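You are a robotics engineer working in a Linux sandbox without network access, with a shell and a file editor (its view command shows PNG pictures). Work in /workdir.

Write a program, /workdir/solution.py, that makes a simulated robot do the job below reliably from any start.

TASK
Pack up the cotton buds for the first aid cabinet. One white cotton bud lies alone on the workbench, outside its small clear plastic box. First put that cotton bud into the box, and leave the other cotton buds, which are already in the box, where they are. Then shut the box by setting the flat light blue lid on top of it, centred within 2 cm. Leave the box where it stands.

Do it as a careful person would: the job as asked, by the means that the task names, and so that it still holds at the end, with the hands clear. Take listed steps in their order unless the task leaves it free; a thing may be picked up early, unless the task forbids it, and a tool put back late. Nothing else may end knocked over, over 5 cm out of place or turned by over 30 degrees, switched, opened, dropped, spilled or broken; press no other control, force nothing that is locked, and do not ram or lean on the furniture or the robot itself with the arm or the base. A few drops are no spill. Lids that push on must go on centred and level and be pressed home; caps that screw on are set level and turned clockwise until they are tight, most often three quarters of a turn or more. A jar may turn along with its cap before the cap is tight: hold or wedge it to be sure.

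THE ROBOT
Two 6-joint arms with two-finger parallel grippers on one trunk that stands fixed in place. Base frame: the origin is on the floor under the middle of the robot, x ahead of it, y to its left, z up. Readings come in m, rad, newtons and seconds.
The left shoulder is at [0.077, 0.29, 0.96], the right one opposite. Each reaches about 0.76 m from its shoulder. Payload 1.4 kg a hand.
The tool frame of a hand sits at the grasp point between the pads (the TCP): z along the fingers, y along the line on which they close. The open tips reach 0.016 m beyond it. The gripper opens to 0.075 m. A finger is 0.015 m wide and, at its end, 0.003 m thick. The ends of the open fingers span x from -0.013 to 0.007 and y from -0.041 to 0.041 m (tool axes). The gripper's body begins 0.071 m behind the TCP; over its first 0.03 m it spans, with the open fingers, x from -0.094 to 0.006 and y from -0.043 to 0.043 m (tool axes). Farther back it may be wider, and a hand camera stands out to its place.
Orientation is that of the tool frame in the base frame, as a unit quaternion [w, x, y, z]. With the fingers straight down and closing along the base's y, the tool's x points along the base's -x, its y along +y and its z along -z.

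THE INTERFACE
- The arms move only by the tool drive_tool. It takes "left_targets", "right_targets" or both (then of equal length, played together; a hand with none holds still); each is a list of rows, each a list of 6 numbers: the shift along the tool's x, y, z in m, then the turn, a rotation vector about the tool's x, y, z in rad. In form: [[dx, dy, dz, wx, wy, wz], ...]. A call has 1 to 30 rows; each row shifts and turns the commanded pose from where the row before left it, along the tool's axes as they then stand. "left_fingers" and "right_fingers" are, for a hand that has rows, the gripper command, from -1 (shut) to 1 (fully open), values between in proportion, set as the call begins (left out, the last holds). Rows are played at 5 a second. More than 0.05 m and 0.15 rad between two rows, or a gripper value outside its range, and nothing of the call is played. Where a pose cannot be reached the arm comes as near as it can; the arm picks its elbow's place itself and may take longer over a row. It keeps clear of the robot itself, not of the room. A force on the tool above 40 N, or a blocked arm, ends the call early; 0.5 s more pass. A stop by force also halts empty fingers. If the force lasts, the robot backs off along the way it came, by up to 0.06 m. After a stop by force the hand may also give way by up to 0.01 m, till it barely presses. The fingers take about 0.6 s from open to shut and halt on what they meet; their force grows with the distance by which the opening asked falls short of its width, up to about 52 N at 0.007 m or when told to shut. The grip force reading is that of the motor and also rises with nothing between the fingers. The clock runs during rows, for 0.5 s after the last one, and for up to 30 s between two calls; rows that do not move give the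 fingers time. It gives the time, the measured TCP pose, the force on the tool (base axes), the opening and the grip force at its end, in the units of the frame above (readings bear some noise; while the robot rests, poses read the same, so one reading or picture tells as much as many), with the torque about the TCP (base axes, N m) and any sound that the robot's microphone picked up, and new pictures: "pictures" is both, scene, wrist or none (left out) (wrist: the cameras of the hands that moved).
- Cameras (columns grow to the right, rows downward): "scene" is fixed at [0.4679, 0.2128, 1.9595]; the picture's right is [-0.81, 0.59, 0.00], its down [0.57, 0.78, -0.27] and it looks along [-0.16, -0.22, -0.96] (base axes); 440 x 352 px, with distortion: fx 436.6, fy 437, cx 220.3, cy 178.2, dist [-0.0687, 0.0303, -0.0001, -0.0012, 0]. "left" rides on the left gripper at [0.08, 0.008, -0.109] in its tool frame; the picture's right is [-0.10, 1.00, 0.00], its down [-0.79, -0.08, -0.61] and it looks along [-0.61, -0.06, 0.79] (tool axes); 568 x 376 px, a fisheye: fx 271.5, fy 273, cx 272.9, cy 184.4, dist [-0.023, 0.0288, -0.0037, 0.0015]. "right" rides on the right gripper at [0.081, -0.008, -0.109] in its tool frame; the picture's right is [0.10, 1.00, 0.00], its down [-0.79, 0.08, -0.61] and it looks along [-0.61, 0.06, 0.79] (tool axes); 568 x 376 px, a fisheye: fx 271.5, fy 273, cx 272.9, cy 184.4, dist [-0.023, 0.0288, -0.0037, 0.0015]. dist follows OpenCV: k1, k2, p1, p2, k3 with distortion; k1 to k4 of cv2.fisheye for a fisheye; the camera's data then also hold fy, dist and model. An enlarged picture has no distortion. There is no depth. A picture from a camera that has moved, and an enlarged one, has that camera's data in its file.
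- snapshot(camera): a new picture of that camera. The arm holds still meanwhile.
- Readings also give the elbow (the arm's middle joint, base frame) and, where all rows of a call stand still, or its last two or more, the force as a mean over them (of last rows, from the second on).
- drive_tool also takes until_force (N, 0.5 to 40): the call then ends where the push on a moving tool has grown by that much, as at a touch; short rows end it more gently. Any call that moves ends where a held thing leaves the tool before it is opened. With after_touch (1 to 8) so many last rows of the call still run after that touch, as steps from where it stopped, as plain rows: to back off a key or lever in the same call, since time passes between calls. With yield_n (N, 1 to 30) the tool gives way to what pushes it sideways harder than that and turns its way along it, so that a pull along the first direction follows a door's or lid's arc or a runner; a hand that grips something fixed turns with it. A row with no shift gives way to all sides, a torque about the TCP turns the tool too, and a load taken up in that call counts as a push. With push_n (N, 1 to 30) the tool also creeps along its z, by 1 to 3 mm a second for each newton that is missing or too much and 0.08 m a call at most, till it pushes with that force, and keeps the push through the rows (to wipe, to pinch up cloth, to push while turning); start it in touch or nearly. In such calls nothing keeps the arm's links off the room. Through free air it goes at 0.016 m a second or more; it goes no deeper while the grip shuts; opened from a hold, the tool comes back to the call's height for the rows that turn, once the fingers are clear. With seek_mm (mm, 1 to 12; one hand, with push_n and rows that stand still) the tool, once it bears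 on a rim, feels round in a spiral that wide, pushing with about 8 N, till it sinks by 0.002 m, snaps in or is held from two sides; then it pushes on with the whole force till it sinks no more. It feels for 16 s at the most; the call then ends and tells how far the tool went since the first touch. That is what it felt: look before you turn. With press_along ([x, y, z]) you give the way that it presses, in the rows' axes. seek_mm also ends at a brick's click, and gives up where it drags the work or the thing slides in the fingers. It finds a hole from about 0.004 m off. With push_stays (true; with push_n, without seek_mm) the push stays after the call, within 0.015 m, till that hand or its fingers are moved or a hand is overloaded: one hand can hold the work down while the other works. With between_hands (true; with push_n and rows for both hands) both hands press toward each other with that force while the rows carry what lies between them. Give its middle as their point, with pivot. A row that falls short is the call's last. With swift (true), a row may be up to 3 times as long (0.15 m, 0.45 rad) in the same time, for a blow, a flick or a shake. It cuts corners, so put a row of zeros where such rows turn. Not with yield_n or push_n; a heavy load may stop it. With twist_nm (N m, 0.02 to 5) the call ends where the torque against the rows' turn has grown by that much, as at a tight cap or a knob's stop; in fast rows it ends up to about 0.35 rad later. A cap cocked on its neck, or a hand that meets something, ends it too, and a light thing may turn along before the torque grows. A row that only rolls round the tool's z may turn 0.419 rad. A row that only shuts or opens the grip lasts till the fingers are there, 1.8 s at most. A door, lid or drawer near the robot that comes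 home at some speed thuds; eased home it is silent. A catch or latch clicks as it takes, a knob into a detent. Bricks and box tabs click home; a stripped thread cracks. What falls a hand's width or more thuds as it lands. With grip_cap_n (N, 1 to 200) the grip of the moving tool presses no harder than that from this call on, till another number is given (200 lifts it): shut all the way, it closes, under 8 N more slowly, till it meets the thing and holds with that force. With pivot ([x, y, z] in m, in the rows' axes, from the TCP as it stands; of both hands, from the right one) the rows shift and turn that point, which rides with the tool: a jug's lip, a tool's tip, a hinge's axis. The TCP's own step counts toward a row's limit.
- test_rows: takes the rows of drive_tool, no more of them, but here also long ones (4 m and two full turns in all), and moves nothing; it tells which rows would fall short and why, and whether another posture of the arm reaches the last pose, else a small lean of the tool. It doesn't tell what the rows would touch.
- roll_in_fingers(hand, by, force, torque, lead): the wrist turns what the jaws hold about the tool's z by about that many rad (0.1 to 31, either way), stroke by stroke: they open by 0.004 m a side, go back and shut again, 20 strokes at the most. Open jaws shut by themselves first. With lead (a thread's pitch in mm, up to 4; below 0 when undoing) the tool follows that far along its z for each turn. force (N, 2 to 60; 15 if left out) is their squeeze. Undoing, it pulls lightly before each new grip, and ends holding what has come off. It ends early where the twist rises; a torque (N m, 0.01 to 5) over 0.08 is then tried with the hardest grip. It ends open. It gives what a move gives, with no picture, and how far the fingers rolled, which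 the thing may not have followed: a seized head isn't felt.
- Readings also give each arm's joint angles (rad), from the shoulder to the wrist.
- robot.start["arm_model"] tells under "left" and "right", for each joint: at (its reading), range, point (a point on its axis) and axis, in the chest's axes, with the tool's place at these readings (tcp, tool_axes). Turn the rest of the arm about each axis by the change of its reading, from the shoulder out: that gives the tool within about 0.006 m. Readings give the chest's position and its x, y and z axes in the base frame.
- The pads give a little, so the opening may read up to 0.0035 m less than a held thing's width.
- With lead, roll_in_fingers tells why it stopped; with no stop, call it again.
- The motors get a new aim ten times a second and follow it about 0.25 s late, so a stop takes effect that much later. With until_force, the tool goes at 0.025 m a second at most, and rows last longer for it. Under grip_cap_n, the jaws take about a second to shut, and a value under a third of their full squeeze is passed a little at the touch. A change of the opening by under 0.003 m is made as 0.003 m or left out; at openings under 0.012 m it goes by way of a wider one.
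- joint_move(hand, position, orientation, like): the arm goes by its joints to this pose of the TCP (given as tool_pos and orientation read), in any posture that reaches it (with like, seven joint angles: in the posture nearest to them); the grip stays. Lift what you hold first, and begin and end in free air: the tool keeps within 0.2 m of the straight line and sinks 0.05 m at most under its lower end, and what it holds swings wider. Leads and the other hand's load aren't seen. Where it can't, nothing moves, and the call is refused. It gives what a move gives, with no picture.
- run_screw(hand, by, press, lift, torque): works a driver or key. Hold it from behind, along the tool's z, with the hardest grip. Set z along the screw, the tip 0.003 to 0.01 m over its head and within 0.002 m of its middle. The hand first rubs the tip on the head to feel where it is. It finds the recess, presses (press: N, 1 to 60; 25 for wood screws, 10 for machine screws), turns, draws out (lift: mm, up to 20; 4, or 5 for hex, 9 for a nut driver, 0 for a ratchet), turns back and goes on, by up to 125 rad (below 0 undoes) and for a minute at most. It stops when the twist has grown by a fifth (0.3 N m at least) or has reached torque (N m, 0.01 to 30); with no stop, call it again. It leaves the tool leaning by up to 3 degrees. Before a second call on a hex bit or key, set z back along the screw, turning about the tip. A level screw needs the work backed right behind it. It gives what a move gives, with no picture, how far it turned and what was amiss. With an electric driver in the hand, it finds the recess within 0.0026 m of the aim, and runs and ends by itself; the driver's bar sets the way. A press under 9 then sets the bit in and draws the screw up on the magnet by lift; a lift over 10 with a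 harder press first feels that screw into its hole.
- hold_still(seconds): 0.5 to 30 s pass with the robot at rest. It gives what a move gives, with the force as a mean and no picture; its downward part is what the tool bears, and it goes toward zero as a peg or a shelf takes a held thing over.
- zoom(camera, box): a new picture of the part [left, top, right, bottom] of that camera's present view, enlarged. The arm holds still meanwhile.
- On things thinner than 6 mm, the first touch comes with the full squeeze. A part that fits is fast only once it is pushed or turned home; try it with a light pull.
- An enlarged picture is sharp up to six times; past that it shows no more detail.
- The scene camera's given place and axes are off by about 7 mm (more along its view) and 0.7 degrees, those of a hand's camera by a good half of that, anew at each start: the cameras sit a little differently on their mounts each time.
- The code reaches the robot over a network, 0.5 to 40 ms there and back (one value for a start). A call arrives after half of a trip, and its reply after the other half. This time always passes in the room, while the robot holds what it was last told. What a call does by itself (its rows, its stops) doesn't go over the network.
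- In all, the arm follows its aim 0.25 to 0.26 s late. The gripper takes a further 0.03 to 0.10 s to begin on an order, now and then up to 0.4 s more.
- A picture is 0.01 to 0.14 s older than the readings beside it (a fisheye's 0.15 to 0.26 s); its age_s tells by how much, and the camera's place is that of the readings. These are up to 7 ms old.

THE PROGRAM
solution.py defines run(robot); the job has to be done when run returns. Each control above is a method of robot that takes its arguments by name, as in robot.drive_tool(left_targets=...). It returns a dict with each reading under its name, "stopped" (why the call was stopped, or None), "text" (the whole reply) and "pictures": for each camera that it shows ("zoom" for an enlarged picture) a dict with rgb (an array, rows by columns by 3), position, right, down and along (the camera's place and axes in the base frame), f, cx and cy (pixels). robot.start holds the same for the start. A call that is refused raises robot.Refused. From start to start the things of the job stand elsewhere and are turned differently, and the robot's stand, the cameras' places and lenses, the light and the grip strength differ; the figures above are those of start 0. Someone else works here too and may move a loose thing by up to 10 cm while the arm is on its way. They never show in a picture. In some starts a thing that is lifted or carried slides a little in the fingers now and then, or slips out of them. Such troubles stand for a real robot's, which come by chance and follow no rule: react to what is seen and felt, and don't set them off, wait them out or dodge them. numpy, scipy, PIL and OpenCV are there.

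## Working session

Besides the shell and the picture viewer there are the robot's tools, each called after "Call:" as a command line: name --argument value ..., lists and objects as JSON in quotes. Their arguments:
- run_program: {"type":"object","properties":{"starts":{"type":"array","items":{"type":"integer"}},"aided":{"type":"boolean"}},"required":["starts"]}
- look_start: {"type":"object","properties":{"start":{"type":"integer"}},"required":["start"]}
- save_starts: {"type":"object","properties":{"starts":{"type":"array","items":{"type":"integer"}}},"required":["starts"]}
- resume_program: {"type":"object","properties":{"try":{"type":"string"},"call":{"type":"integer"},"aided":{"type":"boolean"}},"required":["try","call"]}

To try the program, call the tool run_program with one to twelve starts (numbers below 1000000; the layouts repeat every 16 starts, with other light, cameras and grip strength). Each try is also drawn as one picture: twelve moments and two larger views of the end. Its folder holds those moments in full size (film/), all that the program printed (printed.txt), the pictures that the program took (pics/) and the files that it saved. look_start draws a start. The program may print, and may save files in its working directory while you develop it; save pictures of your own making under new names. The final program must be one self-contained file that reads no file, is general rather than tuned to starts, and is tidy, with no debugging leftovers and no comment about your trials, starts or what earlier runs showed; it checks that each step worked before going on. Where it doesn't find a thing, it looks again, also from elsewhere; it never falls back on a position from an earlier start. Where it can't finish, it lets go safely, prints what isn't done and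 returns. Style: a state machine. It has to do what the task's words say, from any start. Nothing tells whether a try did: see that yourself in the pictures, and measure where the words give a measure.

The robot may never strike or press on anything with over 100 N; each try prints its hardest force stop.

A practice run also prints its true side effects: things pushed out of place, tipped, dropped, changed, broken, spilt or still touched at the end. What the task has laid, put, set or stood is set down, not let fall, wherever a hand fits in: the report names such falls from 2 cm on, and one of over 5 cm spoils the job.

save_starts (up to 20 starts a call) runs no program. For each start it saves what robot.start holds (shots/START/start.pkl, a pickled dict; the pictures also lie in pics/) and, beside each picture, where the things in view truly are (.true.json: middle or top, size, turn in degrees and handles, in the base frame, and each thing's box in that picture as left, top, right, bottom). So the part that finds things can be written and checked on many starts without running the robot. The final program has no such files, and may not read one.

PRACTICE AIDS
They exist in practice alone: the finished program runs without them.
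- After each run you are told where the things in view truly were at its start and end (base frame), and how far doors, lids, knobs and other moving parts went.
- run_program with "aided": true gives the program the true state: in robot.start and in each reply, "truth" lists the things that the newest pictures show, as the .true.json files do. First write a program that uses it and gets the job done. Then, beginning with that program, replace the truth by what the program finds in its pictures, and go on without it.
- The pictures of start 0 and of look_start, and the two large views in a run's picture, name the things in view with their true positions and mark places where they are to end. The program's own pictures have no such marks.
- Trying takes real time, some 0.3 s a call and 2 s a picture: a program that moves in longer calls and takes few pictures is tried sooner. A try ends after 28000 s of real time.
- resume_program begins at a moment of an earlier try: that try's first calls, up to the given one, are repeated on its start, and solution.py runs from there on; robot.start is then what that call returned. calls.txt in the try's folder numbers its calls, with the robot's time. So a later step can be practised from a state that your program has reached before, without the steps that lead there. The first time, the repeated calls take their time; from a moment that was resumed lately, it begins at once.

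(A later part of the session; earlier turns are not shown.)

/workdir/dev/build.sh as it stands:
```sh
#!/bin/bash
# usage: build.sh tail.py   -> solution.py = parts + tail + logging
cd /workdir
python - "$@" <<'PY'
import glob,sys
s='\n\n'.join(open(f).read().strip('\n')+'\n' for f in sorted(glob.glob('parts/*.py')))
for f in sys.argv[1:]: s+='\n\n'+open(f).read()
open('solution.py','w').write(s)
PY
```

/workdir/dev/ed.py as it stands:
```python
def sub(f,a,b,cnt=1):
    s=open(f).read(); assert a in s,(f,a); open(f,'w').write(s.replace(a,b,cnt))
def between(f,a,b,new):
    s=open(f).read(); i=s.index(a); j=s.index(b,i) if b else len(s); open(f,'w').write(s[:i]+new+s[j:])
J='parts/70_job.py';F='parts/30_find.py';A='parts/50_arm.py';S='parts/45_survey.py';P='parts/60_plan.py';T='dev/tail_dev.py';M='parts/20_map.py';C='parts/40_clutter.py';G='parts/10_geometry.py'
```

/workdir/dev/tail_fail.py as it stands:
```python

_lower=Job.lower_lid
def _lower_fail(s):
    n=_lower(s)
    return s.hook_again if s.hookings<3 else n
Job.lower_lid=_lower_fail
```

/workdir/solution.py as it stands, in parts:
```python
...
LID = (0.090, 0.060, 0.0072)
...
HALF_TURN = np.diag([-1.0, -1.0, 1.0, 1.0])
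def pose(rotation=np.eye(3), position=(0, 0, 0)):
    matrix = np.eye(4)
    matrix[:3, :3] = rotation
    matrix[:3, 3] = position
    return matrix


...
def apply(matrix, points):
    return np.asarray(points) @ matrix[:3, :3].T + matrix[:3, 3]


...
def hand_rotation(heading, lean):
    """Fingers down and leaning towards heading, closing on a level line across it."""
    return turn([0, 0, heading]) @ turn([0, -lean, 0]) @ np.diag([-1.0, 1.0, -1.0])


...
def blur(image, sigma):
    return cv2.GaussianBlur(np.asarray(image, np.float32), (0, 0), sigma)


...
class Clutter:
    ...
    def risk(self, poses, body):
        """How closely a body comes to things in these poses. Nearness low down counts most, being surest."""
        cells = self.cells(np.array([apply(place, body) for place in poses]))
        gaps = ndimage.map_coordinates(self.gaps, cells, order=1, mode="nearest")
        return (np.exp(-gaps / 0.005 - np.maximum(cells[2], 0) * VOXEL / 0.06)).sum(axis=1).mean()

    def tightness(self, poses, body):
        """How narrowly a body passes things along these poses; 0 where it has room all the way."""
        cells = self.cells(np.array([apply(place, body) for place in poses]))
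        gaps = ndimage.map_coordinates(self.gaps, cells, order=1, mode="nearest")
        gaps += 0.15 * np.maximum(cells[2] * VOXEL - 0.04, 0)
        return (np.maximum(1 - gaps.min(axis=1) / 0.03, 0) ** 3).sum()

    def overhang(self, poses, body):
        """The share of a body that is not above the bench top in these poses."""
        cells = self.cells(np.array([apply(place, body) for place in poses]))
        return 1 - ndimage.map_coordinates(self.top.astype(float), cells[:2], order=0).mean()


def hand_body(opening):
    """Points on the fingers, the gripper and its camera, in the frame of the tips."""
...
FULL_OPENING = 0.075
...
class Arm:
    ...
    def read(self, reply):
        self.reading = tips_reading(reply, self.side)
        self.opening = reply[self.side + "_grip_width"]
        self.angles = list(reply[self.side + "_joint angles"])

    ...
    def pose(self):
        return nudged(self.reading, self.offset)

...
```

Call:
run_program --starts '[4030,4001,4008,4003]' --aided true

```text
start 4030: the program ran to its end; ended at 254 s after 310 calls; force stops 0; side effects: none; picture: runs/038_start4030/film.png
truly, at the start (base frame, m): cotton bud middle [0.37, 0.1, 0.782], turned -60.0 degrees; cotton bud box middle [0.38, -0.12, 0.791], turned -90.0 degrees; cotton bud box lid middle [0.49, 0.068, 0.784], turned 0.0 degrees; wax applicator middle [0.44, 0.17, 0.807], turned -90.0 degrees; cotton bud middle [0.359, -0.12, 0.784], turned -90.0 degrees; cotton bud middle [0.365, -0.122, 0.784], turned -90.0 degrees; cotton bud middle [0.371, -0.118, 0.784], turned -90.0 degrees; cotton bud middle [0.383, -0.121, 0.784], turned -90.0 degrees; cotton bud middle [0.389, -0.118, 0.784], turned -90.0 degrees; cotton bud middle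 [0.395, -0.122, 0.784], turned -90.0 degrees; cotton bud middle [0.401, -0.119, 0.784], turned -90.0 degrees; bandage roll middle [0.49, -0.135, 0.805]; bandage roll middle [0.48, -0.06, 0.805]; wax tin middle [0.47, 0.3, 0.797], turned -90.0 degrees; box of gauze pads middle [0.6, 0.11, 0.832], turned -96.0 degrees; lid middle [0.6, -0.08, 0.87], turned -90.0 degrees
truly, at the end (base frame, m): cotton bud middle [0.37, 0.1, 0.782], turned -60.0 degrees; cotton bud box middle [0.378, -0.122, 0.791], turned -90.0 degrees; cotton bud box lid middle [0.378, -0.122, 0.8], turned -90.0 degrees; spare shelf middle [0.38, 0.63, 0.789], turned -89.0 degrees; wax tin middle [0.47, 0.3, 0.797], turned -90.0 degrees; hinge middle [0.602, 0.526, 0.783], turned -80.0 degrees; wax applicator middle [0.44, 0.17, 0.807], turned -90.0 degrees; cotton bud middle [0.357, -0.122, 0.784], turned -90.0 degrees; cotton bud middle [0.37, -0.121, 0.784], turned -90.0 degrees; cotton bud middle [0.382, -0.123, 0.784], turned -90.0 degrees; cotton bud middle [0.388, -0.121, 0.784], turned -91.0 degrees; cotton bud middle [0.4, -0.122, 0.784], turned -90.0 degrees; screw tin middle [0.62, 0.39, 0.79], turned -98.0 degrees; hinge middle [0.6, 0.616, 0.783], turned -90.0 degrees; bandage roll middle [0.49, -0.135, 0.805]
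Trouble: the lid does not go down over the box
Done: the cotton bud is in the box and the lid is on.

start 4001: the program ran to its end; ended at 254 s after 364 calls; force stops 0; side effects: none; picture: runs/038_start4001/film.png
truly, at the start (base frame, m): cotton bud middle [0.37, 0.1, 0.782], turned -60.0 degrees; cotton bud box middle [0.38, -0.12, 0.791], turned -90.0 degrees; cotton bud box lid middle [0.493, 0.019, 0.784], turned 0.0 degrees; cotton bud middle [0.359, -0.12, 0.784], turned -90.0 degrees; cotton bud middle [0.365, -0.122, 0.784], turned -90.0 degrees; cotton bud middle [0.371, -0.118, 0.784], turned -90.0 degrees; cotton bud middle [0.383, -0.121, 0.784], turned -90.0 degrees; cotton bud middle [0.389, -0.118, 0.784], turned -90.0 degrees; cotton bud middle [0.395, -0.122, 0.784], turned -90.0 degrees; cotton bud middle [0.401, -0.119, 0.784], turned -90.0 degrees; bandage roll middle [0.49, -0.135, 0.805]; bandage roll middle [0.48, -0.06, 0.805]; wax applicator middle [0.44, 0.17, 0.807], turned -90.0 degrees; lid middle [0.6, -0.08, 0.87], turned -90.0 degrees; pill bottle middle [0.6, -0.08, 0.828], turned -90.0 degrees; wax tin middle [0.47, 0.3, 0.797], turned -90.0 degrees
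truly, at the end (base frame, m): cotton bud middle [0.37, 0.1, 0.782], turned -60.0 degrees; cotton bud box middle [0.37, -0.13, 0.791], turned -90.0 degrees; cotton bud box lid middle [0.471, 0.044, 0.784], turned -1.0 degrees; spare shelf middle [0.38, 0.63, 0.789], turned -89.0 degrees; wax tin middle [0.47, 0.3, 0.797], turned -90.0 degrees; hinge middle [0.602, 0.526, 0.783], turned -80.0 degrees; wax applicator middle [0.44, 0.17, 0.807], turned -90.0 degrees; cotton bud middle [0.348, -0.13, 0.784], turned -90.0 degrees; cotton bud middle [0.355, -0.131, 0.784], turned -90.0 degrees; cotton bud middle [0.361, -0.128, 0.784], turned -89.0 degrees; cotton bud middle [0.373, -0.13, 0.784], turned -89.0 degrees; cotton bud middle [0.385, -0.131, 0.784], turned -89.0 degrees; hinge middle [0.6, 0.616, 0.783], turned -90.0 degrees; screw tin middle [0.62, 0.39, 0.79], turned -98.0 degrees; cotton bud middle [0.379, -0.128, 0.784], turned -90.0 degrees; cotton bud middle [0.391, -0.128, 0.784], turned -89.0 degrees
Trouble: the lid does not go down over the box
Trouble: the box is not to be seen
Trouble: the box is not to be seen
Trouble: the box is not to be seen
Trouble: the box is not to be seen
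Trouble: the box is not to be seen
Trouble: the box is not to be seen
Trouble: the box is not to be seen
Trouble: the box is not to be seen
Trouble: the box is not to be seen
Trouble: the box is not to be seen
Trouble: the box is not to be seen
Trouble: the box is not to be seen
Trouble: the box is not to be seen
Trouble: the box is not to be seen
Trouble: the box is not to be seen
Trouble: the box is not to be seen
Not done: the lid does not shut the box.

start 4008: the program ran to its end; ended at 390 s after 359 calls; force stops 0; side effects: none; picture: runs/038_start4008/film.png
truly, at the start (base frame, m): cotton bud middle [0.42, 0.1, 0.782], turned -60.0 degrees; cotton bud box middle [0.43, -0.12, 0.791], turned -90.0 degrees; cotton bud box lid middle [0.535, 0.054, 0.784], turned 0.0 degrees; cotton bud middle [0.409, -0.12, 0.784], turned -90.0 degrees; cotton bud middle [0.415, -0.122, 0.784], turned -90.0 degrees; cotton bud middle [0.421, -0.118, 0.784], turned -90.0 degrees; cotton bud middle [0.433, -0.121, 0.784], turned -90.0 degrees; cotton bud middle [0.439, -0.118, 0.784], turned -90.0 degrees; cotton bud middle [0.445, -0.122, 0.784], turned -90.0 degrees; cotton bud middle [0.451, -0.119, 0.784], turned -90.0 degrees; bandage roll middle [0.54, -0.135, 0.805]; bandage roll middle [0.53, -0.06, 0.805]; spare shelf middle [0.43, 0.63, 0.789], turned -89.0 degrees; wax tin middle [0.52, 0.3, 0.797], turned -90.0 degrees; lid middle [0.65, -0.08, 0.87], turned -90.0 degrees; pill bottle middle [0.65, -0.08, 0.828], turned -90.0 degrees
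truly, at the end (base frame, m): cotton bud middle [0.42, 0.1, 0.782], turned -60.0 degrees; cotton bud box middle [0.428, -0.123, 0.791], turned -89.0 degrees; cotton bud box lid middle [0.428, -0.122, 0.8], turned -90.0 degrees; spare shelf middle [0.43, 0.63, 0.789], turned -89.0 degrees; wax tin middle [0.52, 0.3, 0.797], turned -90.0 degrees; wax applicator middle [0.49, 0.17, 0.807], turned -90.0 degrees; cotton bud middle [0.406, -0.123, 0.784], turned -90.0 degrees; cotton bud middle [0.412, -0.124, 0.784], turned -89.0 degrees; cotton bud middle [0.419, -0.121, 0.784], turned -89.0 degrees; cotton bud middle [0.431, -0.123, 0.784], turned -89.0 degrees; cotton bud middle [0.437, -0.121, 0.784], turned -90.0 degrees; cotton bud middle [0.449, -0.121, 0.784], turned -89.0 degrees
Trouble: the lid does not go down over the box
Done: the cotton bud is in the box and the lid is on.

start 4003: the program ran to its end; ended at 297 s after 312 calls; force stops 0; side effects: none; picture: runs/038_start4003/film.png
truly, at the start (base frame, m): cotton bud middle [0.42, 0.15, 0.782], turned -60.0 degrees; cotton bud box middle [0.43, -0.07, 0.791], turned -90.0 degrees; cotton bud box lid middle [0.513, 0.067, 0.784], turned 0.0 degrees; cotton bud middle [0.409, -0.07, 0.784], turned -90.0 degrees; cotton bud middle [0.415, -0.072, 0.784], turned -90.0 degrees; cotton bud middle [0.421, -0.068, 0.784], turned -90.0 degrees; cotton bud middle [0.433, -0.071, 0.784], turned -90.0 degrees; cotton bud middle [0.439, -0.068, 0.784], turned -90.0 degrees; cotton bud middle [0.445, -0.072, 0.784], turned -90.0 degrees; cotton bud middle [0.451, -0.069, 0.784], turned -90.0 degrees; wax applicator middle [0.49, 0.22, 0.807], turned -90.0 degrees; bandage roll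 middle [0.54, -0.085, 0.805]; bandage roll middle [0.53, -0.01, 0.805]; wax tin middle [0.52, 0.35, 0.797], turned -90.0 degrees; lid middle [0.65, -0.03, 0.87], turned -90.0 degrees; box of gauze pads middle [0.65, 0.16, 0.832], turned -96.0 degrees
truly, at the end (base frame, m): cotton bud middle [0.42, 0.15, 0.782], turned -60.0 degrees; cotton bud box middle [0.428, -0.072, 0.791], turned -90.0 degrees; cotton bud box lid middle [0.428, -0.072, 0.8], turned -90.0 degrees; wax tin middle [0.52, 0.35, 0.797], turned -90.0 degrees; spare shelf middle [0.43, 0.68, 0.789], turned -89.0 degrees; wax applicator middle [0.49, 0.22, 0.807], turned -90.0 degrees
Trouble: the lid does not go down over the box
Done: the cotton bud is in the box and the lid is on.
```

```bash
cd /workdir; grep -vE "look |glide|  lid|REL" runs/038_start4001/out.txt | cut -c1-200 | head -70; ls runs/038_start4001 runs/038_start4001/pics | head -80 | tr '\n' ' '
```

```text
[0 0s] == survey
[15 7s]   rim [-0.8  14.92 -0.  ] [ 392.86 -120.5    89.68]
[15 7s]   h 0.7849894816166062 lid [506.82  18.44 792.19   0.    -0.    -0.28] box [ 392.86 -120.5   784.99    0.      0.     89.68] row 12.0 boxed [-14.9, -20.9, -8.9] loose [array([383.8 , 100.32, 7
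[15 7s] == decide
[15 7s] == pick_lid
[15 7s] == clear_lid
[15 7s]   shift [-50.  30.   0.   0.   0.   0.]
[15 7s]   grip right yaw 0 -> 0 lean 35 slide 0 cpu 0.5
[15 7s]   way [-60. 120.   0.   0.   0.   0.]
[19 20s]   tips [ 1.87 -3.09 -5.93  0.   -0.   -0.  ]
[25 33s] == survey
[26 36s]   way [0. 0. 0. 0. 0. 0.]
[39 41s]   rim [-0.69 14.92  0.34] [ 392.86 -120.37   90.02]
[39 41s]   h 0.7849894816166062 lid [486.66  40.79 791.66  -0.    -0.    -0.64] box [ 392.86 -120.37  784.99    0.      0.     90.02] row 12.0 boxed [-14.9, -20.9, -8.9] loose [array([383.82, 100.29, 
[39 41s] == decide
[39 41s] == pick_lid
[39 41s]   grip left yaw -1 -> -90 lean 35 slide 16 cpu 2.6
[39 41s]   way [  30. -120.    0.    0.    0.    0.]
[43 53s]   tips [-1.35  4.83  7.63 -0.    0.    0.  ]
[72 89s] == carry_lid
[72 89s]   way [-60.    30.     0.     0.25   0.25 -44.62]
[76 97s]   way [ 0. 60.  0.  0.  0.  0.]
[79 101s]   stands True
[79 101s] == hook_lid
[110 123s] == draw_lid
[128 136s] == lower_lid
[137 142s] == hook_again
[137 142s] == hook_lid
[164 161s] == draw_lid
[173 167s] == lower_lid
[182 174s] == hook_again
[182 174s] TROUBLE the lid does not go down over the box
[182 174s] == recover
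[183 175s]   way [-60.  30.  50.   0.   0.   0.]
[201 195s] == survey
[202 197s]   way [  30. -120.    0.    0.    0.    0.]
[214 202s]   h 0.7849894816166062 lid [484.64  43.61 791.59   0.    -0.    -0.77] box None row 0.0 boxed [] loose [array([383.84, 100.25, 787.29,   0.  ,   0.  , -60.27])]
[214 202s] == decide
[214 202s] TROUBLE the box is not to be seen
[214 202s] == recover
[214 202s] == survey
[224 202s]   h 0.7849894816166062 lid [484.63  43.61 791.57  -0.    -0.    -0.79] box None row 0.0 boxed [] loose [array([383.85, 100.23, 787.29,   0.  ,   0.  , -60.27])]
[224 202s] == decide
[224 202s] TROUBLE the box is not to be seen
[224 202s] == recover
[224 202s] == survey
[234 202s]   h 0.7849894816166062 lid [484.64  43.6  791.61  -0.    -0.    -0.78] box None row 0.0 boxed [] loose [array([383.82, 100.27, 787.29,   0.  ,   0.  , -60.29])]
[234 202s] == decide
[234 202s] TROUBLE the box is not to be seen
[234 202s] == recover
[234 202s] == survey
[244 202s]   h 0.7849894816166062 lid [484.64  43.61 791.6   -0.    -0.    -0.78] box None row 0.0 boxed [] loose [array([383.8 , 100.3 , 787.29,   0.  ,   0.  , -60.24])]
[244 202s] == decide
[244 202s] TROUBLE the box is not to be seen
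[244 202s] == recover
[244 202s] == survey
[254 202s]   h 0.7849894816166062 lid [484.64  43.61 791.59  -0.    -0.    -0.78] box None row 0.0 boxed [] loose [array([383.86, 100.26, 787.29,   0.  ,   0.  , -60.3 ])]
[254 202s] == decide
[254 202s] TROUBLE the box is not to be seen
[254 202s] == recover
[254 202s] == survey
[264 202s]   h 0.7849894816166062 lid [484.64  43.61 791.58  -0.    -0.    -0.79] box None row 0.0 boxed [] loose [array([383.84, 100.24, 787.29,   0.  ,   0.  , -60.27])]
[264 202s] == decide
[264 202s] TROUBLE the box is not to be seen
[264 202s] == recover
[264 202s] == survey
[274 202s]   h 0.7849894816166062 lid [484.63  43.61 791.56  -0.    -0.    -0.78] box None row 0.0 boxed [] loose [array([383.83, 100.27, 787.29,   0.  ,   0.  , -60.23])]
[274 202s] == decide
[274 202s] TROUBLE the box is not to be seen
[274 202s] == recover
runs/038_start4001: calls.txt film film.png log.pkl out.txt pics printed.txt solution.py  runs/038_start4001/pics: 000_left.json 000_left.png 000_right.json 000_right.png 000_scene.json 000_scene.png 006_scene.json 006_scene.png 007_zoom.json 007_zoom.png 008_zoom.json 008_zoom.png 009_zoom.json 009_zoom.png 010_zoom.json 010_zoom.png 011_zoom.json 011_zoom.png 012_zoom.json 012_zoom.png 013_zoom.json 013_zoom.png 014_zoom.json 014_zoom.png 015_zoom.json 015_zoom.png 016_zoom.json 016_zoom.png 020_right.json 020_right.png 021_zoom.json 021_zoom.png 023_right.json 023_right.png 027_right.json 027_right.png 034_scene.json 034_scene.png 035_zoom.json 035_zoom.png 036_zoom.json 036_zoom.png 037_zoom.json 037_zoom.png 038_zoom.json 038_zoom.png 039_zoom.json 039_zoom.png 040_zoom.json 040_zoom.png 041_zoom.json 041_zoom.png 042_zoom.json 042_zoom.png 043_zoom.json 043_zoom.png 044_zoom.json 044_zoom.png 048_left.json 048_left.png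 049_zoom.json 049_zoom.png 051_left.json 051_left.png 055_left.json 055_left.png 065_left.json 065_left.png 076_left.json 
```

View /workdir/runs/038_start4001/film.png

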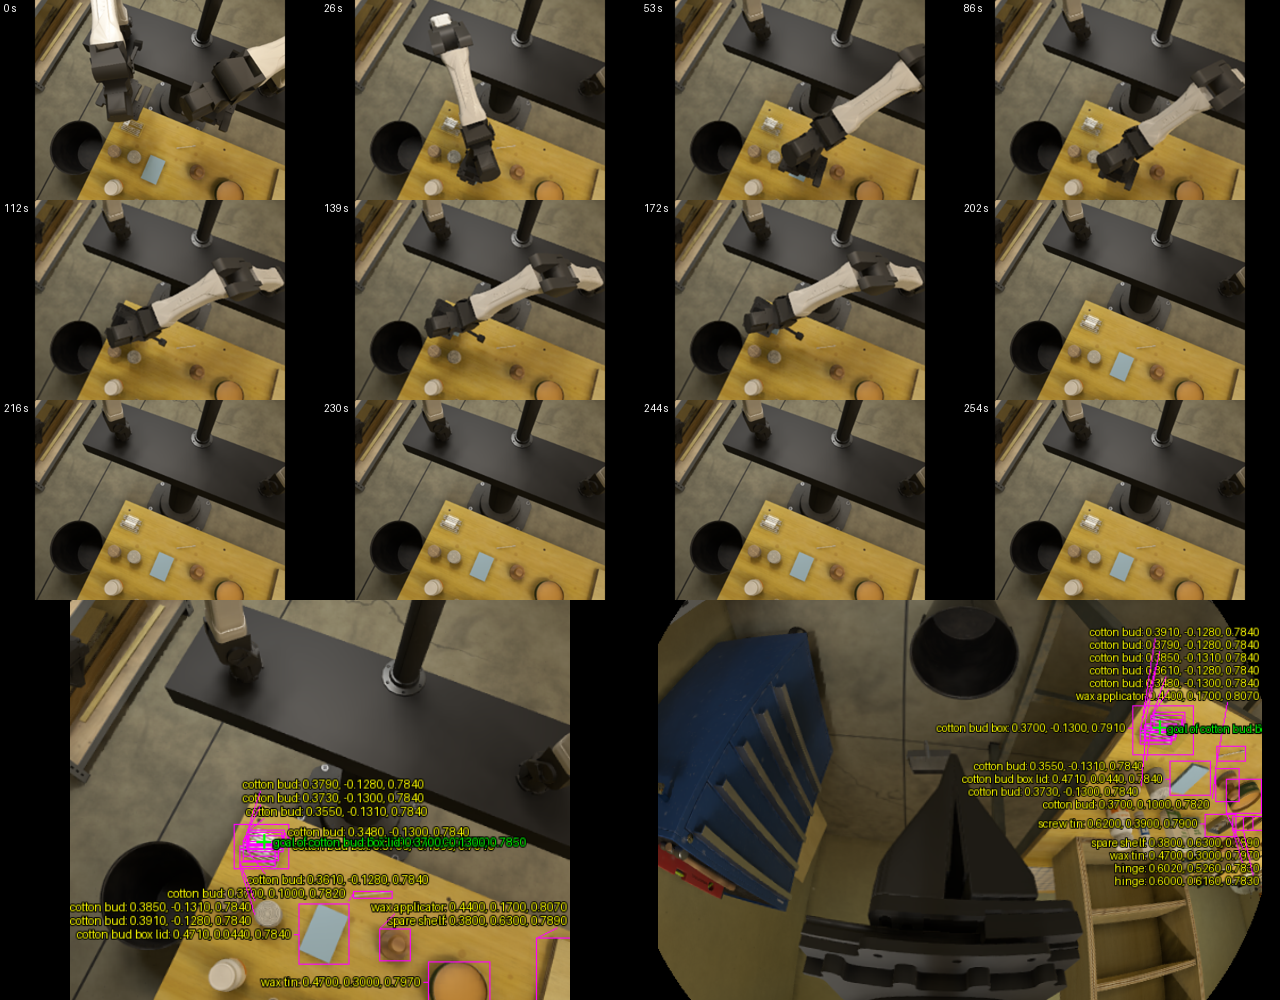

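```bash
cd /workdir; dev/build.sh dev/tail_dev.py dev/tail_fail.py
```

```text
(no output)
```

Call:
run_program --starts '[4001]' --aided true

```text
start 4001: the program ran to its end; ended at 354 s after 387 calls; force stops 0; side effects: none; picture: runs/039_start4001/film.png
truly, at the start (base frame, m): cotton bud middle [0.37, 0.1, 0.782], turned -60.0 degrees; cotton bud box middle [0.38, -0.12, 0.791], turned -90.0 degrees; cotton bud box lid middle [0.493, 0.019, 0.784], turned 0.0 degrees; cotton bud middle [0.359, -0.12, 0.784], turned -90.0 degrees; cotton bud middle [0.365, -0.122, 0.784], turned -90.0 degrees; cotton bud middle [0.371, -0.118, 0.784], turned -90.0 degrees; cotton bud middle [0.383, -0.121, 0.784], turned -90.0 degrees; cotton bud middle [0.389, -0.118, 0.784], turned -90.0 degrees; cotton bud middle [0.395, -0.122, 0.784], turned -90.0 degrees; cotton bud middle [0.401, -0.119, 0.784], turned -90.0 degrees; bandage roll middle [0.49, -0.135, 0.805]; bandage roll middle [0.48, -0.06, 0.805]; wax applicator middle [0.44, 0.17, 0.807], turned -90.0 degrees; lid middle [0.6, -0.08, 0.87], turned -90.0 degrees; pill bottle middle [0.6, -0.08, 0.828], turned -90.0 degrees; wax tin middle [0.47, 0.3, 0.797], turned -90.0 degrees
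truly, at the end (base frame, m): cotton bud middle [0.374, -0.119, 0.784], turned -89.0 degrees; cotton bud box middle [0.376, -0.12, 0.791], turned -90.0 degrees; cotton bud box lid middle [0.377, -0.12, 0.8], turned -90.0 degrees; spare shelf middle [0.38, 0.63, 0.789], turned -89.0 degrees; wax tin middle [0.47, 0.3, 0.797], turned -90.0 degrees; hinge middle [0.602, 0.526, 0.783], turned -80.0 degrees; wax applicator middle [0.44, 0.17, 0.807], turned -90.0 degrees; screw tin middle [0.62, 0.39, 0.79], turned -98.0 degrees; hinge middle [0.6, 0.616, 0.783], turned -90.0 degrees; cotton bud middle [0.355, -0.121, 0.784], turned -90.0 degrees; cotton bud middle [0.361, -0.122, 0.784], turned -90.0 degrees; cotton bud middle [0.367, -0.118, 0.784], turned -90.0 degrees; cotton bud middle [0.379, -0.121, 0.784], turned -90.0 degrees; cotton bud middle [0.392, -0.122, 0.784], turned -90.0 degrees; cotton bud middle [0.385, -0.119, 0.784], turned -90.0 degrees; cotton bud middle [0.398, -0.119, 0.784], turned -90.0 degrees
Trouble: the lid is not where it should be
Trouble: the lid does not go down over the box
Done: the cotton bud is in the box and the lid is on.
```

```bash
cd /workdir; python dev/sum.py 039; grep -E "  h 0" runs/039_start4001/out.txt | cut -c1-230
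```

```text
039_start4001 387 354s S LA pb lb S LA pl REC S LA pl c h d lo AGAIN h d lo AGAIN REC S LA pl c h d lo ce r S end | look>=0.75 lidmin 0.57 box []
     grip left yaw -60 -> -90 lean 30 slide 0 | grip left yaw -0 -> -90 lean 35 slide -32 | grip left yaw 10 -> -90 lean 35 slide 0 | grip left yaw 10 -> -90 lean 35 slide 0 | glides 28 med err [0.3 0.4 0.4]
     [115 114s] TROUBLE the lid is not where it should be
     [247 227s] TROUBLE the lid does not go down over the box
     draws ['[ 3. 3. 40.]', '[ 4. 4. 30.]', '[ 0. 1. 30.]', '[ 0. -1. 20.]']
[19 14s]   h 0.7849894816166062 lid [506.82  18.44 792.19   0.    -0.    -0.28] box [ 392.83 -120.27  784.99    0.      0.     89.58] row 42.3 boxed [20.8, 14.8, 8.7, -3.3, -9.4, -21.6, -15.4] loose [array([383.81, 100.3 , 787.29,
[104 98s]   h 0.7849894816166062 lid [506.82  18.44 792.14   0.    -0.    -0.29] box [ 393.04 -119.93  784.99    0.      0.     89.63] row 42.5 boxed [14.8, 8.7, 2.3, -9.4, -15.5, -21.7, -3.4, 20.9] loose []
[133 129s]   h 0.7849894816166062 lid [536.67  82.62 792.66  -0.    -0.     9.63] box [ 393.28 -119.73  784.99    0.      0.     89.63] row 42.5 boxed [15.0, 8.9, -9.2, -15.3, -21.5, 2.5, 21.1, -3.2] loose []
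[283 262s]   h 0.7849894816166062 lid [537.67  83.06 792.55  -0.    -0.     9.71] box [ 385.01 -128.54  784.99    0.      0.     89.96] row 42.6 boxed [14.8, 8.7, -9.5, -15.5, -21.7, 20.9, 2.2, -3.4] loose []
[387 354s]   h 0.7849894816166062 lid [ 388.92 -120.8   803.4    -1.97    0.41   89.78] box None row 0.0 boxed [] loose []
```

```bash
cd /workdir; dev/build.sh; cp -r parts /tmp/parts_039; python - <<'EOF'
import ast,collections,re
src=open('solution.py').read(); t=ast.parse(src)
loads=collections.Counter()
for n in ast.walk(t):
    if isinstance(n,ast.Name) and isinstance(n.ctx,ast.Load): loads[n.id]+=1
    if isinstance(n,ast.Attribute) and isinstance(n.ctx,ast.Load): loads[n.attr]+=1
for n in ast.walk(t):
    if isinstance(n,(ast.FunctionDef,ast.ClassDef)) and not loads[n.name] and not n.name.startswith('__'): print('unused def',n.name)
    if isinstance(n,ast.Attribute) and isinstance(n.ctx,ast.Store) and not loads[n.attr]: print('unused attr',n.attr)
    if isinstance(n,(ast.Import,ast.ImportFrom)):
        for a in n.names:
            if not loads[a.asname or a.name]: print('unused import',a.name)
for n in t.body:
    if isinstance(n,ast.Assign):
        for x in ast.walk(n):
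            if isinstance(x,ast.Name) and isinstance(x.ctx,ast.Store) and not loads[x.id]: print('unused const',x.id)
for f in ast.walk(t):
    if isinstance(f,ast.FunctionDef):
        st={x.id for x in ast.walk(f) if isinstance(x,ast.Name) and isinstance(x.ctx,ast.Store)}|{a.arg for a in f.args.args}
        ld={x.id for x in ast.walk(f) if isinstance(x,ast.Name) and isinstance(x.ctx,ast.Load)}
        u=st-ld-{'_','self'}
        if u: print(f.name,u)
print(len(src.splitlines()),'lines; longest',max(map(len,src.splitlines())))
for i,l in enumerate(src.splitlines(),1):
    if re.search(r'truth|open\(|pickle|debug|TODO|start \d|trial|imwrite|\.save|print\(',l): print(i,l.strip())
EOF
python -c "import solution"; md5sum solution.py; awk 'length>130{print FILENAME":"NR": "length}' solution.py
```

```text
1573 lines; longest 146
1140 print("Trouble:", fault)
1408 print("Not done: the lone cotton bud is not in the box.")
1410 print("Not done: the lid does not shut the box.")
1412 print("Not quite done: the lid lies on the box, but its skirt is not down all round.")
1414 print("Done: the cotton bud is in the box and the lid is on.")
109ae9713f7c31499066f163cff9ffe4  solution.py
solution.py:302: 146
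solution.py:923: 131
solution.py:1014: 133
solution.py:1043: 133
```

```bash
cd /workdir; awk 'length>126{print NR": "$0}' solution.py
```

```text
302:         for rx, ry, rz, dz in itertools.product(range(-tilt, tilt + 1), range(-tilt, tilt + 1), range(-swing, swing + 1), range(-rise, rise + 1)):
386:     slope = sum(np.linalg.norm(ndimage.gaussian_filter1d((rgb / 255) ** 1.5, 4, axis=1, order=1), axis=-1) for rgb in (top, foot))
438:         score = cv2.warpAffine(cv2.blur(ridge, (66, 1)), warp, white.shape[::-1], flags=cv2.INTER_LINEAR | cv2.WARP_INVERSE_MAP)
923:         self.read(self.robot.joint_move(hand=self.side, position=tool[:3, 3].tolist(), orientation=[w, x, y, z], like=self.angles))
1014:     for start, end, lean, slide in itertools.product((thing, thing @ HALF_TURN), (goal, goal @ HALF_TURN), range(10, 55, 5), slides):
1043:     hands = np.vstack([apply(pose(hand_rotation(heading, 0.5), (0, 0, -LID[2])), hand_body(FULL_OPENING)) for heading in (0, np.pi)])
1049:                 + 0.2 * clutter.risk(way[-1:], hands) + 0.1 * clutter.tightness(way[-1:], skirt) + clutter.overhang(way, skirt))
```

```bash
cd /workdir; python - <<'EOF'
exec(open('dev/ed.py').read())
sub(M,"""        for rx, ry, rz, dz in itertools.product(range(-tilt, tilt + 1), range(-tilt, tilt + 1), range(-swing, swing + 1), range(-rise, rise + 1)):
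""","""        for rx, ry, rz, dz in itertools.product(*(range(-steps, steps + 1) for steps in (tilt, tilt, swing, rise))):
""")
sub(F,"""    slope = sum(np.linalg.norm(ndimage.gaussian_filter1d((rgb / 255) ** 1.5, 4, axis=1, order=1), axis=-1) for rgb in (top, foot))
""","""    slope = sum(np.linalg.norm(ndimage.gaussian_filter1d((rgb / 255) ** 1.5, 4, axis=1, order=1), axis=-1)
                for rgb in (top, foot))
""")
sub(F,"""        score = cv2.warpAffine(cv2.blur(ridge, (66, 1)), warp, white.shape[::-1], flags=cv2.INTER_LINEAR | cv2.WARP_INVERSE_MAP)
""","""        score = cv2.warpAffine(cv2.blur(ridge, (66, 1)), warp, white.shape[::-1],
                               flags=cv2.INTER_LINEAR | cv2.WARP_INVERSE_MAP)
""")
sub(A,"""        self.read(self.robot.joint_move(hand=self.side, position=tool[:3, 3].tolist(), orientation=[w, x, y, z], like=self.angles))
""","""        self.read(self.robot.joint_move(hand=self.side, position=tool[:3, 3].tolist(), orientation=[w, x, y, z],
                                        like=self.angles))
""")
sub(P,"""    for start, end, lean, slide in itertools.product((thing, thing @ HALF_TURN), (goal, goal @ HALF_TURN), range(10, 55, 5), slides):
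""","""    starts, ends = (thing, thing @ HALF_TURN), (goal, goal @ HALF_TURN)
    for start, end, lean, slide in itertools.product(starts, ends, range(10, 55, 5), slides):
""")
sub(P,"""    hands = np.vstack([apply(pose(hand_rotation(heading, 0.5), (0, 0, -LID[2])), hand_body(FULL_OPENING)) for heading in (0, np.pi)])
""","""    hands = np.vstack([apply(pose(hand_rotation(heading, 0.5), (0, 0, -LID[2])), hand_body(FULL_OPENING))
                       for heading in (0, np.pi)])
""")
sub(P,"""                + 0.2 * clutter.risk(way[-1:], hands) + 0.1 * clutter.tightness(way[-1:], skirt) + clutter.overhang(way, skirt))
""","""                + 0.2 * clutter.risk(way[-1:], hands) + 0.1 * clutter.tightness(way[-1:], skirt)
                + clutter.overhang(way, skirt))
""")
EOF
dev/build.sh; python -c "import solution"; md5sum solution.py; cp solution.py /tmp/solution_final1.py; tail -8 solution.py; ls shots | tr '\n' ' ' | tail -c 400
```

```text
b30c61de37d00bd00fb31b975b41dca5  solution.py
            return
        if not box_stands(view, self.seen.boxed, cover):
            self.doubted = self.box
            raise Trouble("the box is no longer where it was")


def run(robot):
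    Job(robot).run()
2006 2007 2008 2009 2010 2011 2012 2013 2014 2015 2016 2017 2018 2019 2020 2021 2022 2023 2024 2025 2026 2027 2028 2029 2030 2031 2032 2033 2034 2035 2036 2037 2038 2039 2040 2041 2042 2043 2044 2045 2046 2047 2048 2049 2050 2051 2052 2053 2054 2055 2056 2057 2058 2059 2060 2061 2062 2063 2064 2065 2066 2067 2068 2069 2070 2071 2072 2073 2074 2075 2076 2077 2078 2079 217 3 318 4 419 5 520 6 7 8 9 
```

Call:
run_program --starts '[50000,50001,50002,50003,50004,50005,50006,50007]'

```text
start 50000: the program ran to its end; ended at 430 s after 470 calls; force stops 0; side effects: none; picture: runs/040_start50000/film.png
truly, at the start (base frame, m): cotton bud middle [0.42, 0.1, 0.782], turned -60.0 degrees; cotton bud box middle [0.43, -0.12, 0.791], turned -90.0 degrees; cotton bud box lid middle [0.469, -0.006, 0.784], turned 0.0 degrees; cotton bud middle [0.409, -0.12, 0.784], turned -90.0 degrees; cotton bud middle [0.415, -0.122, 0.784], turned -90.0 degrees; cotton bud middle [0.421, -0.118, 0.784], turned -90.0 degrees; cotton bud middle [0.433, -0.121, 0.784], turned -90.0 degrees; cotton bud middle [0.439, -0.118, 0.784], turned -90.0 degrees; cotton bud middle [0.445, -0.122, 0.784], turned -90.0 degrees; cotton bud middle [0.451, -0.119, 0.784], turned -90.0 degrees; bandage roll middle [0.54, -0.135, 0.805]; bandage roll middle [0.53, -0.06, 0.805]; spare shelf middle [0.43, 0.63, 0.789], turned -89.0 degrees; wax tin middle [0.52, 0.3, 0.797], turned -90.0 degrees; lid middle [0.65, -0.08, 0.87], turned -90.0 degrees; pill bottle middle [0.65, -0.08, 0.828], turned -90.0 degrees
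truly, at the end (base frame, m): cotton bud middle [0.425, -0.122, 0.784], turned -90.0 degrees; cotton bud box middle [0.43, -0.122, 0.791], turned -90.0 degrees; cotton bud box lid middle [0.429, -0.121, 0.8], turned -90.0 degrees; spare shelf middle [0.43, 0.63, 0.789], turned -89.0 degrees; wax tin middle [0.52, 0.3, 0.797], turned -90.0 degrees; wax applicator middle [0.49, 0.17, 0.807], turned -90.0 degrees; cotton bud middle [0.408, -0.122, 0.784], turned -90.0 degrees
Trouble: the left arm stopped short: stopped in row 14 (left hand): the held thing left the tool; the commanded pose is now the measured one
Trouble: the left arm stopped short: stopped in row 5 (left hand): the held thing left the tool; the commanded pose is now the measured one
Trouble: the left arm stopped short: stopped in row 11 (left hand): the held thing left the tool; the commanded pose is now the measured one
Done: the cotton bud is in the box and the lid is on.

start 50001: the program ran to its end; ended at 256 s after 226 calls; force stops 0; side effects: none; picture: runs/040_start50001/film.png
truly, at the start (base frame, m): cotton bud middle [0.37, 0.1, 0.782], turned -60.0 degrees; cotton bud box middle [0.38, -0.12, 0.791], turned -90.0 degrees; cotton bud box lid middle [0.493, 0.019, 0.784], turned 0.0 degrees; cotton bud middle [0.359, -0.12, 0.784], turned -90.0 degrees; cotton bud middle [0.365, -0.122, 0.784], turned -90.0 degrees; cotton bud middle [0.371, -0.118, 0.784], turned -90.0 degrees; cotton bud middle [0.383, -0.121, 0.784], turned -90.0 degrees; cotton bud middle [0.389, -0.118, 0.784], turned -90.0 degrees; cotton bud middle [0.395, -0.122, 0.784], turned -90.0 degrees; cotton bud middle [0.401, -0.119, 0.784], turned -90.0 degrees; bandage roll middle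 [0.49, -0.135, 0.805]; bandage roll middle [0.48, -0.06, 0.805]; wax applicator middle [0.44, 0.17, 0.807], turned -90.0 degrees; lid middle [0.6, -0.08, 0.87], turned -90.0 degrees; pill bottle middle [0.6, -0.08, 0.828], turned -90.0 degrees; wax tin middle [0.47, 0.3, 0.797], turned -90.0 degrees
truly, at the end (base frame, m): cotton bud box middle [0.382, -0.123, 0.791], turned -90.0 degrees; cotton bud box lid middle [0.382, -0.122, 0.8], turned -90.0 degrees; spare shelf middle [0.38, 0.63, 0.789], turned -89.0 degrees; wax tin middle [0.47, 0.3, 0.797], turned -90.0 degrees; hinge middle [0.602, 0.526, 0.783], turned -80.0 degrees; wax applicator middle [0.44, 0.17, 0.807], turned -90.0 degrees; screw tin middle [0.62, 0.39, 0.79], turned -98.0 degrees; hinge middle [0.6, 0.616, 0.783], turned -90.0 degrees; cotton bud middle [0.373, -0.121, 0.784], turned -90.0 degrees; cotton bud middle [0.391, -0.121, 0.784], turned -90.0 degrees
Done: the cotton bud is in the box and the lid is on.

start 50002: the program ran to its end; ended at 234 s after 240 calls; force stops 0; side effects: none; picture: runs/040_start50002/film.png
truly, at the start (base frame, m): cotton bud middle [0.42, 0.1, 0.782], turned -60.0 degrees; cotton bud box middle [0.43, -0.12, 0.791], turned -90.0 degrees; cotton bud box lid middle [0.566, 0.04, 0.784], turned 0.0 degrees; wax applicator middle [0.49, 0.17, 0.807], turned -90.0 degrees; cotton bud middle [0.409, -0.12, 0.784], turned -90.0 degrees; cotton bud middle [0.415, -0.122, 0.784], turned -90.0 degrees; cotton bud middle [0.421, -0.118, 0.784], turned -90.0 degrees; cotton bud middle [0.433, -0.121, 0.784], turned -90.0 degrees; cotton bud middle [0.439, -0.118, 0.784], turned -90.0 degrees; cotton bud middle [0.445,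 -0.122, 0.784], turned -90.0 degrees; cotton bud middle [0.451, -0.119, 0.784], turned -90.0 degrees; bandage roll middle [0.54, -0.135, 0.805]; wax tin middle [0.52, 0.3, 0.797], turned -90.0 degrees; bandage roll middle [0.53, -0.06, 0.805]; box of gauze pads middle [0.65, 0.11, 0.832], turned -96.0 degrees; lid middle [0.65, -0.08, 0.87], turned -90.0 degrees
truly, at the end (base frame, m): cotton bud middle [0.425, -0.121, 0.784], turned -90.0 degrees; cotton bud box middle [0.427, -0.123, 0.791], turned -90.0 degrees; cotton bud box lid middle [0.428, -0.123, 0.8], turned -90.0 degrees; spare shelf middle [0.43, 0.63, 0.789], turned -89.0 degrees; wax tin middle [0.52, 0.3, 0.797], turned -90.0 degrees; wax applicator middle [0.49, 0.17, 0.807], turned -90.0 degrees; cotton bud middle [0.406, -0.123, 0.784], turned -90.0 degrees; cotton bud middle [0.412, -0.125, 0.784], turned -90.0 degrees; cotton bud middle [0.418, -0.121, 0.784], turned -90.0 degrees; cotton bud middle [0.43, -0.124, 0.784], turned -90.0 degrees; cotton bud middle [0.442, -0.125, 0.784], turned -90.0 degrees; cotton bud middle [0.436, -0.122, 0.784], turned -90.0 degrees; cotton bud middle [0.449, -0.123, 0.784], turned -90.0 degrees; hinge middle [0.652, 0.526, 0.783], turned -80.0 degrees
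Done: the cotton bud is in the box and the lid is on.

start 50003: the program ran to its end; ended at 179 s after 199 calls; force stops 0; side effects: none; picture: runs/040_start50003/film.png
truly, at the start (base frame, m): cotton bud middle [0.42, 0.15, 0.782], turned -60.0 degrees; cotton bud box middle [0.43, -0.07, 0.791], turned -90.0 degrees; cotton bud box lid middle [0.513, 0.067, 0.784], turned 0.0 degrees; cotton bud middle [0.409, -0.07, 0.784], turned -90.0 degrees; cotton bud middle [0.415, -0.071, 0.784], turned -90.0 degrees; cotton bud middle [0.421, -0.068, 0.784], turned -90.0 degrees; cotton bud middle [0.433, -0.07, 0.784], turned -90.0 degrees; cotton bud middle [0.439, -0.068, 0.784], turned -90.0 degrees; cotton bud middle [0.445, -0.072, 0.784], turned -90.0 degrees; cotton bud middle [0.451, -0.069, 0.784], turned -90.0 degrees; bandage roll middle [0.53, -0.01, 0.805]; bandage roll middle [0.54, -0.085, 0.805]; spare shelf middle [0.43, 0.68, 0.789], turned -89.0 degrees; wax tin middle [0.52, 0.35, 0.797], turned -90.0 degrees; wax applicator middle [0.49, 0.22, 0.807], turned -90.0 degrees; lid middle [0.65, -0.03, 0.87], turned -90.0 degrees
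truly, at the end (base frame, m): cotton bud middle [0.427, -0.071, 0.784], turned -90.0 degrees; cotton bud box middle [0.429, -0.073, 0.791], turned -90.0 degrees; cotton bud box lid middle [0.43, -0.072, 0.8], turned -90.0 degrees; wax tin middle [0.52, 0.35, 0.797], turned -90.0 degrees; spare shelf middle [0.43, 0.68, 0.789], turned -89.0 degrees; wax applicator middle [0.49, 0.22, 0.807], turned -90.0 degrees; brass screw middle [0.651, 0.414, 0.786], turned 176.0 degrees; brass screw middle [0.657, 0.442, 0.786], turned 67.0 degrees
Done: the cotton bud is in the box and the lid is on.

start 50004: the program ran to its end; ended at 210 s after 235 calls; force stops 0; side effects: none; picture: runs/040_start50004/film.png
truly, at the start (base frame, m): cotton bud middle [0.42, 0.15, 0.782], turned -60.0 degrees; cotton bud box middle [0.43, -0.07, 0.791], turned -90.0 degrees; cotton bud box lid middle [0.515, 0.057, 0.784], turned 0.0 degrees; cotton bud middle [0.409, -0.07, 0.784], turned -90.0 degrees; cotton bud middle [0.415, -0.072, 0.784], turned -90.0 degrees; cotton bud middle [0.421, -0.068, 0.784], turned -90.0 degrees; cotton bud middle [0.433, -0.071, 0.784], turned -90.0 degrees; cotton bud middle [0.439, -0.068, 0.784], turned -90.0 degrees; cotton bud middle [0.445, -0.072, 0.784], turned -90.0 degrees; cotton bud middle [0.451, -0.069, 0.784], turned -90.0 degrees; wax applicator middle [0.49, 0.22, 0.807], turned -90.0 degrees; bandage roll middle [0.54, -0.085, 0.805]; bandage roll middle [0.53, -0.01, 0.805]; wax tin middle [0.52, 0.35, 0.797], turned -90.0 degrees; lid middle [0.65, -0.03, 0.87], turned -90.0 degrees; pill bottle middle [0.65, -0.03, 0.828], turned -90.0 degrees
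truly, at the end (base frame, m): cotton bud middle [0.426, -0.073, 0.784], turned -90.0 degrees; cotton bud box middle [0.428, -0.073, 0.791], turned -91.0 degrees; cotton bud box lid middle [0.428, -0.072, 0.8], turned -91.0 degrees; spare shelf middle [0.43, 0.68, 0.789], turned -89.0 degrees; wax tin middle [0.52, 0.35, 0.797], turned -90.0 degrees; wax applicator middle [0.49, 0.22, 0.807], turned -90.0 degrees; brass screw middle [0.651, 0.414, 0.786], turned 176.0 degrees; brass screw middle [0.657, 0.441, 0.786], turned 67.0 degrees
Done: the cotton bud is in the box and the lid is on.

start 50005: the program ran to its end; ended at 213 s after 224 calls; force stops 0; side effects: none; picture: runs/040_start50005/film.png
truly, at the start (base frame, m): cotton bud middle [0.42, 0.15, 0.782], turned -60.0 degrees; cotton bud box middle [0.43, -0.07, 0.791], turned -90.0 degrees; cotton bud box lid middle [0.455, 0.05, 0.784], turned 0.0 degrees; cotton bud middle [0.409, -0.07, 0.784], turned -90.0 degrees; cotton bud middle [0.415, -0.072, 0.784], turned -90.0 degrees; cotton bud middle [0.421, -0.068, 0.784], turned -90.0 degrees; cotton bud middle [0.433, -0.071, 0.784], turned -90.0 degrees; cotton bud middle [0.439, -0.068, 0.784], turned -90.0 degrees; cotton bud middle [0.445, -0.072, 0.784], turned -90.0 degrees; cotton bud middle [0.451, -0.069, 0.784], turned -90.0 degrees; bandage roll middle [0.54, -0.085, 0.805]; spare shelf middle [0.43, 0.68, 0.789], turned -89.0 degrees; bandage roll middle [0.53, -0.01, 0.805]; wax tin middle [0.52, 0.35, 0.797], turned -90.0 degrees; lid middle [0.65, -0.03, 0.87], turned -90.0 degrees; wax applicator middle [0.49, 0.22, 0.807], turned -90.0 degrees
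truly, at the end (base frame, m): cotton bud middle [0.429, -0.069, 0.784], turned -91.0 degrees; cotton bud box middle [0.432, -0.072, 0.791], turned -90.0 degrees; cotton bud box lid middle [0.431, -0.072, 0.8], turned -90.0 degrees; spare shelf middle [0.43, 0.68, 0.789], turned -89.0 degrees; wax tin middle [0.52, 0.35, 0.797], turned -90.0 degrees; wax applicator middle [0.49, 0.22, 0.807], turned -90.0 degrees
Done: the cotton bud is in the box and the lid is on.

start 50006: the program ran to its end; ended at 255 s after 294 calls; force stops 0; side effects: none; picture: runs/040_start50006/film.png
truly, at the start (base frame, m): cotton bud middle [0.42, 0.1, 0.782], turned -60.0 degrees; cotton bud box middle [0.43, -0.12, 0.791], turned -90.0 degrees; cotton bud box lid middle [0.537, 0.06, 0.784], turned 0.0 degrees; cotton bud middle [0.409, -0.12, 0.784], turned -90.0 degrees; cotton bud middle [0.415, -0.122, 0.784], turned -90.0 degrees; cotton bud middle [0.421, -0.118, 0.784], turned -90.0 degrees; cotton bud middle [0.433, -0.121, 0.784], turned -90.0 degrees; cotton bud middle [0.439, -0.118, 0.784], turned -90.0 degrees; cotton bud middle [0.445, -0.122, 0.784], turned -90.0 degrees; wax applicator middle [0.49, 0.17, 0.807], turned -90.0 degrees; cotton bud middle [0.451, -0.119, 0.784], turned -90.0 degrees; bandage roll middle [0.54, -0.135, 0.805]; bandage roll middle [0.53, -0.06, 0.805]; wax tin middle [0.52, 0.3, 0.797], turned -90.0 degrees; box of gauze pads middle [0.65, 0.11, 0.832], turned -96.0 degrees; lid middle [0.65, -0.08, 0.87], turned -90.0 degrees
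truly, at the end (base frame, m): cotton bud middle [0.428, -0.12, 0.784], turned -90.0 degrees; cotton bud box middle [0.431, -0.121, 0.791], turned -90.0 degrees; cotton bud box lid middle [0.43, -0.121, 0.8], turned -90.0 degrees; spare shelf middle [0.43, 0.63, 0.789], turned -89.0 degrees; wax tin middle [0.52, 0.3, 0.797], turned -90.0 degrees; wax applicator middle [0.49, 0.17, 0.807], turned -90.0 degrees; cotton bud middle [0.41, -0.121, 0.784], turned -90.0 degrees; hinge middle [0.652, 0.526, 0.783], turned -80.0 degrees
Trouble: the cotton bud is no longer where it was
Trouble: the left arm stopped short: stopped in row 17 (left hand): the held thing left the tool; the commanded pose is now the measured one
Done: the cotton bud is in the box and the lid is on.

start 50007: the program ran to its end; ended at 226 s after 237 calls; force stops 0; side effects: none; picture: runs/040_start50007/film.png
truly, at the start (base frame, m): cotton bud middle [0.37, 0.1, 0.782], turned -60.0 degrees; cotton bud box middle [0.38, -0.12, 0.791], turned -90.0 degrees; cotton bud box lid middle [0.453, -0.001, 0.784], turned 0.0 degrees; cotton bud middle [0.359, -0.12, 0.784], turned -90.0 degrees; cotton bud middle [0.365, -0.122, 0.784], turned -90.0 degrees; cotton bud middle [0.371, -0.118, 0.784], turned -90.0 degrees; cotton bud middle [0.383, -0.121, 0.784], turned -90.0 degrees; cotton bud middle [0.389, -0.118, 0.784], turned -90.0 degrees; cotton bud middle [0.395, -0.122, 0.784], turned -90.0 degrees; cotton bud middle [0.401, -0.119, 0.784], turned -90.0 degrees; bandage roll middle [0.49, -0.135, 0.805]; bandage roll middle [0.48, -0.06, 0.805]; wax applicator middle [0.44, 0.17, 0.807], turned -90.0 degrees; lid middle [0.6, -0.08, 0.87], turned -90.0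 degrees; pill bottle middle [0.6, -0.08, 0.828], turned -90.0 degrees; wax tin middle [0.47, 0.3, 0.797], turned -90.0 degrees
truly, at the end (base frame, m): cotton bud middle [0.374, -0.123, 0.784], turned -91.0 degrees; cotton bud box middle [0.377, -0.123, 0.791], turned -90.0 degrees; cotton bud box lid middle [0.377, -0.123, 0.8], turned -90.0 degrees; spare shelf middle [0.38, 0.63, 0.789], turned -89.0 degrees; wax tin middle [0.47, 0.3, 0.797], turned -90.0 degrees; wax applicator middle [0.44, 0.17, 0.807], turned -90.0 degrees; hinge middle [0.602, 0.526, 0.783], turned -80.0 degrees; screw tin middle [0.62, 0.39, 0.79], turned -98.0 degrees; hinge middle [0.6, 0.616, 0.783], turned -90.0 degrees; cotton bud middle [0.368, -0.121, 0.784], turned -90.0 degrees; cotton bud middle [0.386, -0.122, 0.784], turned -90.0 degrees; cotton bud middle [0.398, -0.123, 0.784], turned -91.0 degrees
Trouble: the cotton bud is no longer where it was
Done: the cotton bud is in the box and the lid is on.
```

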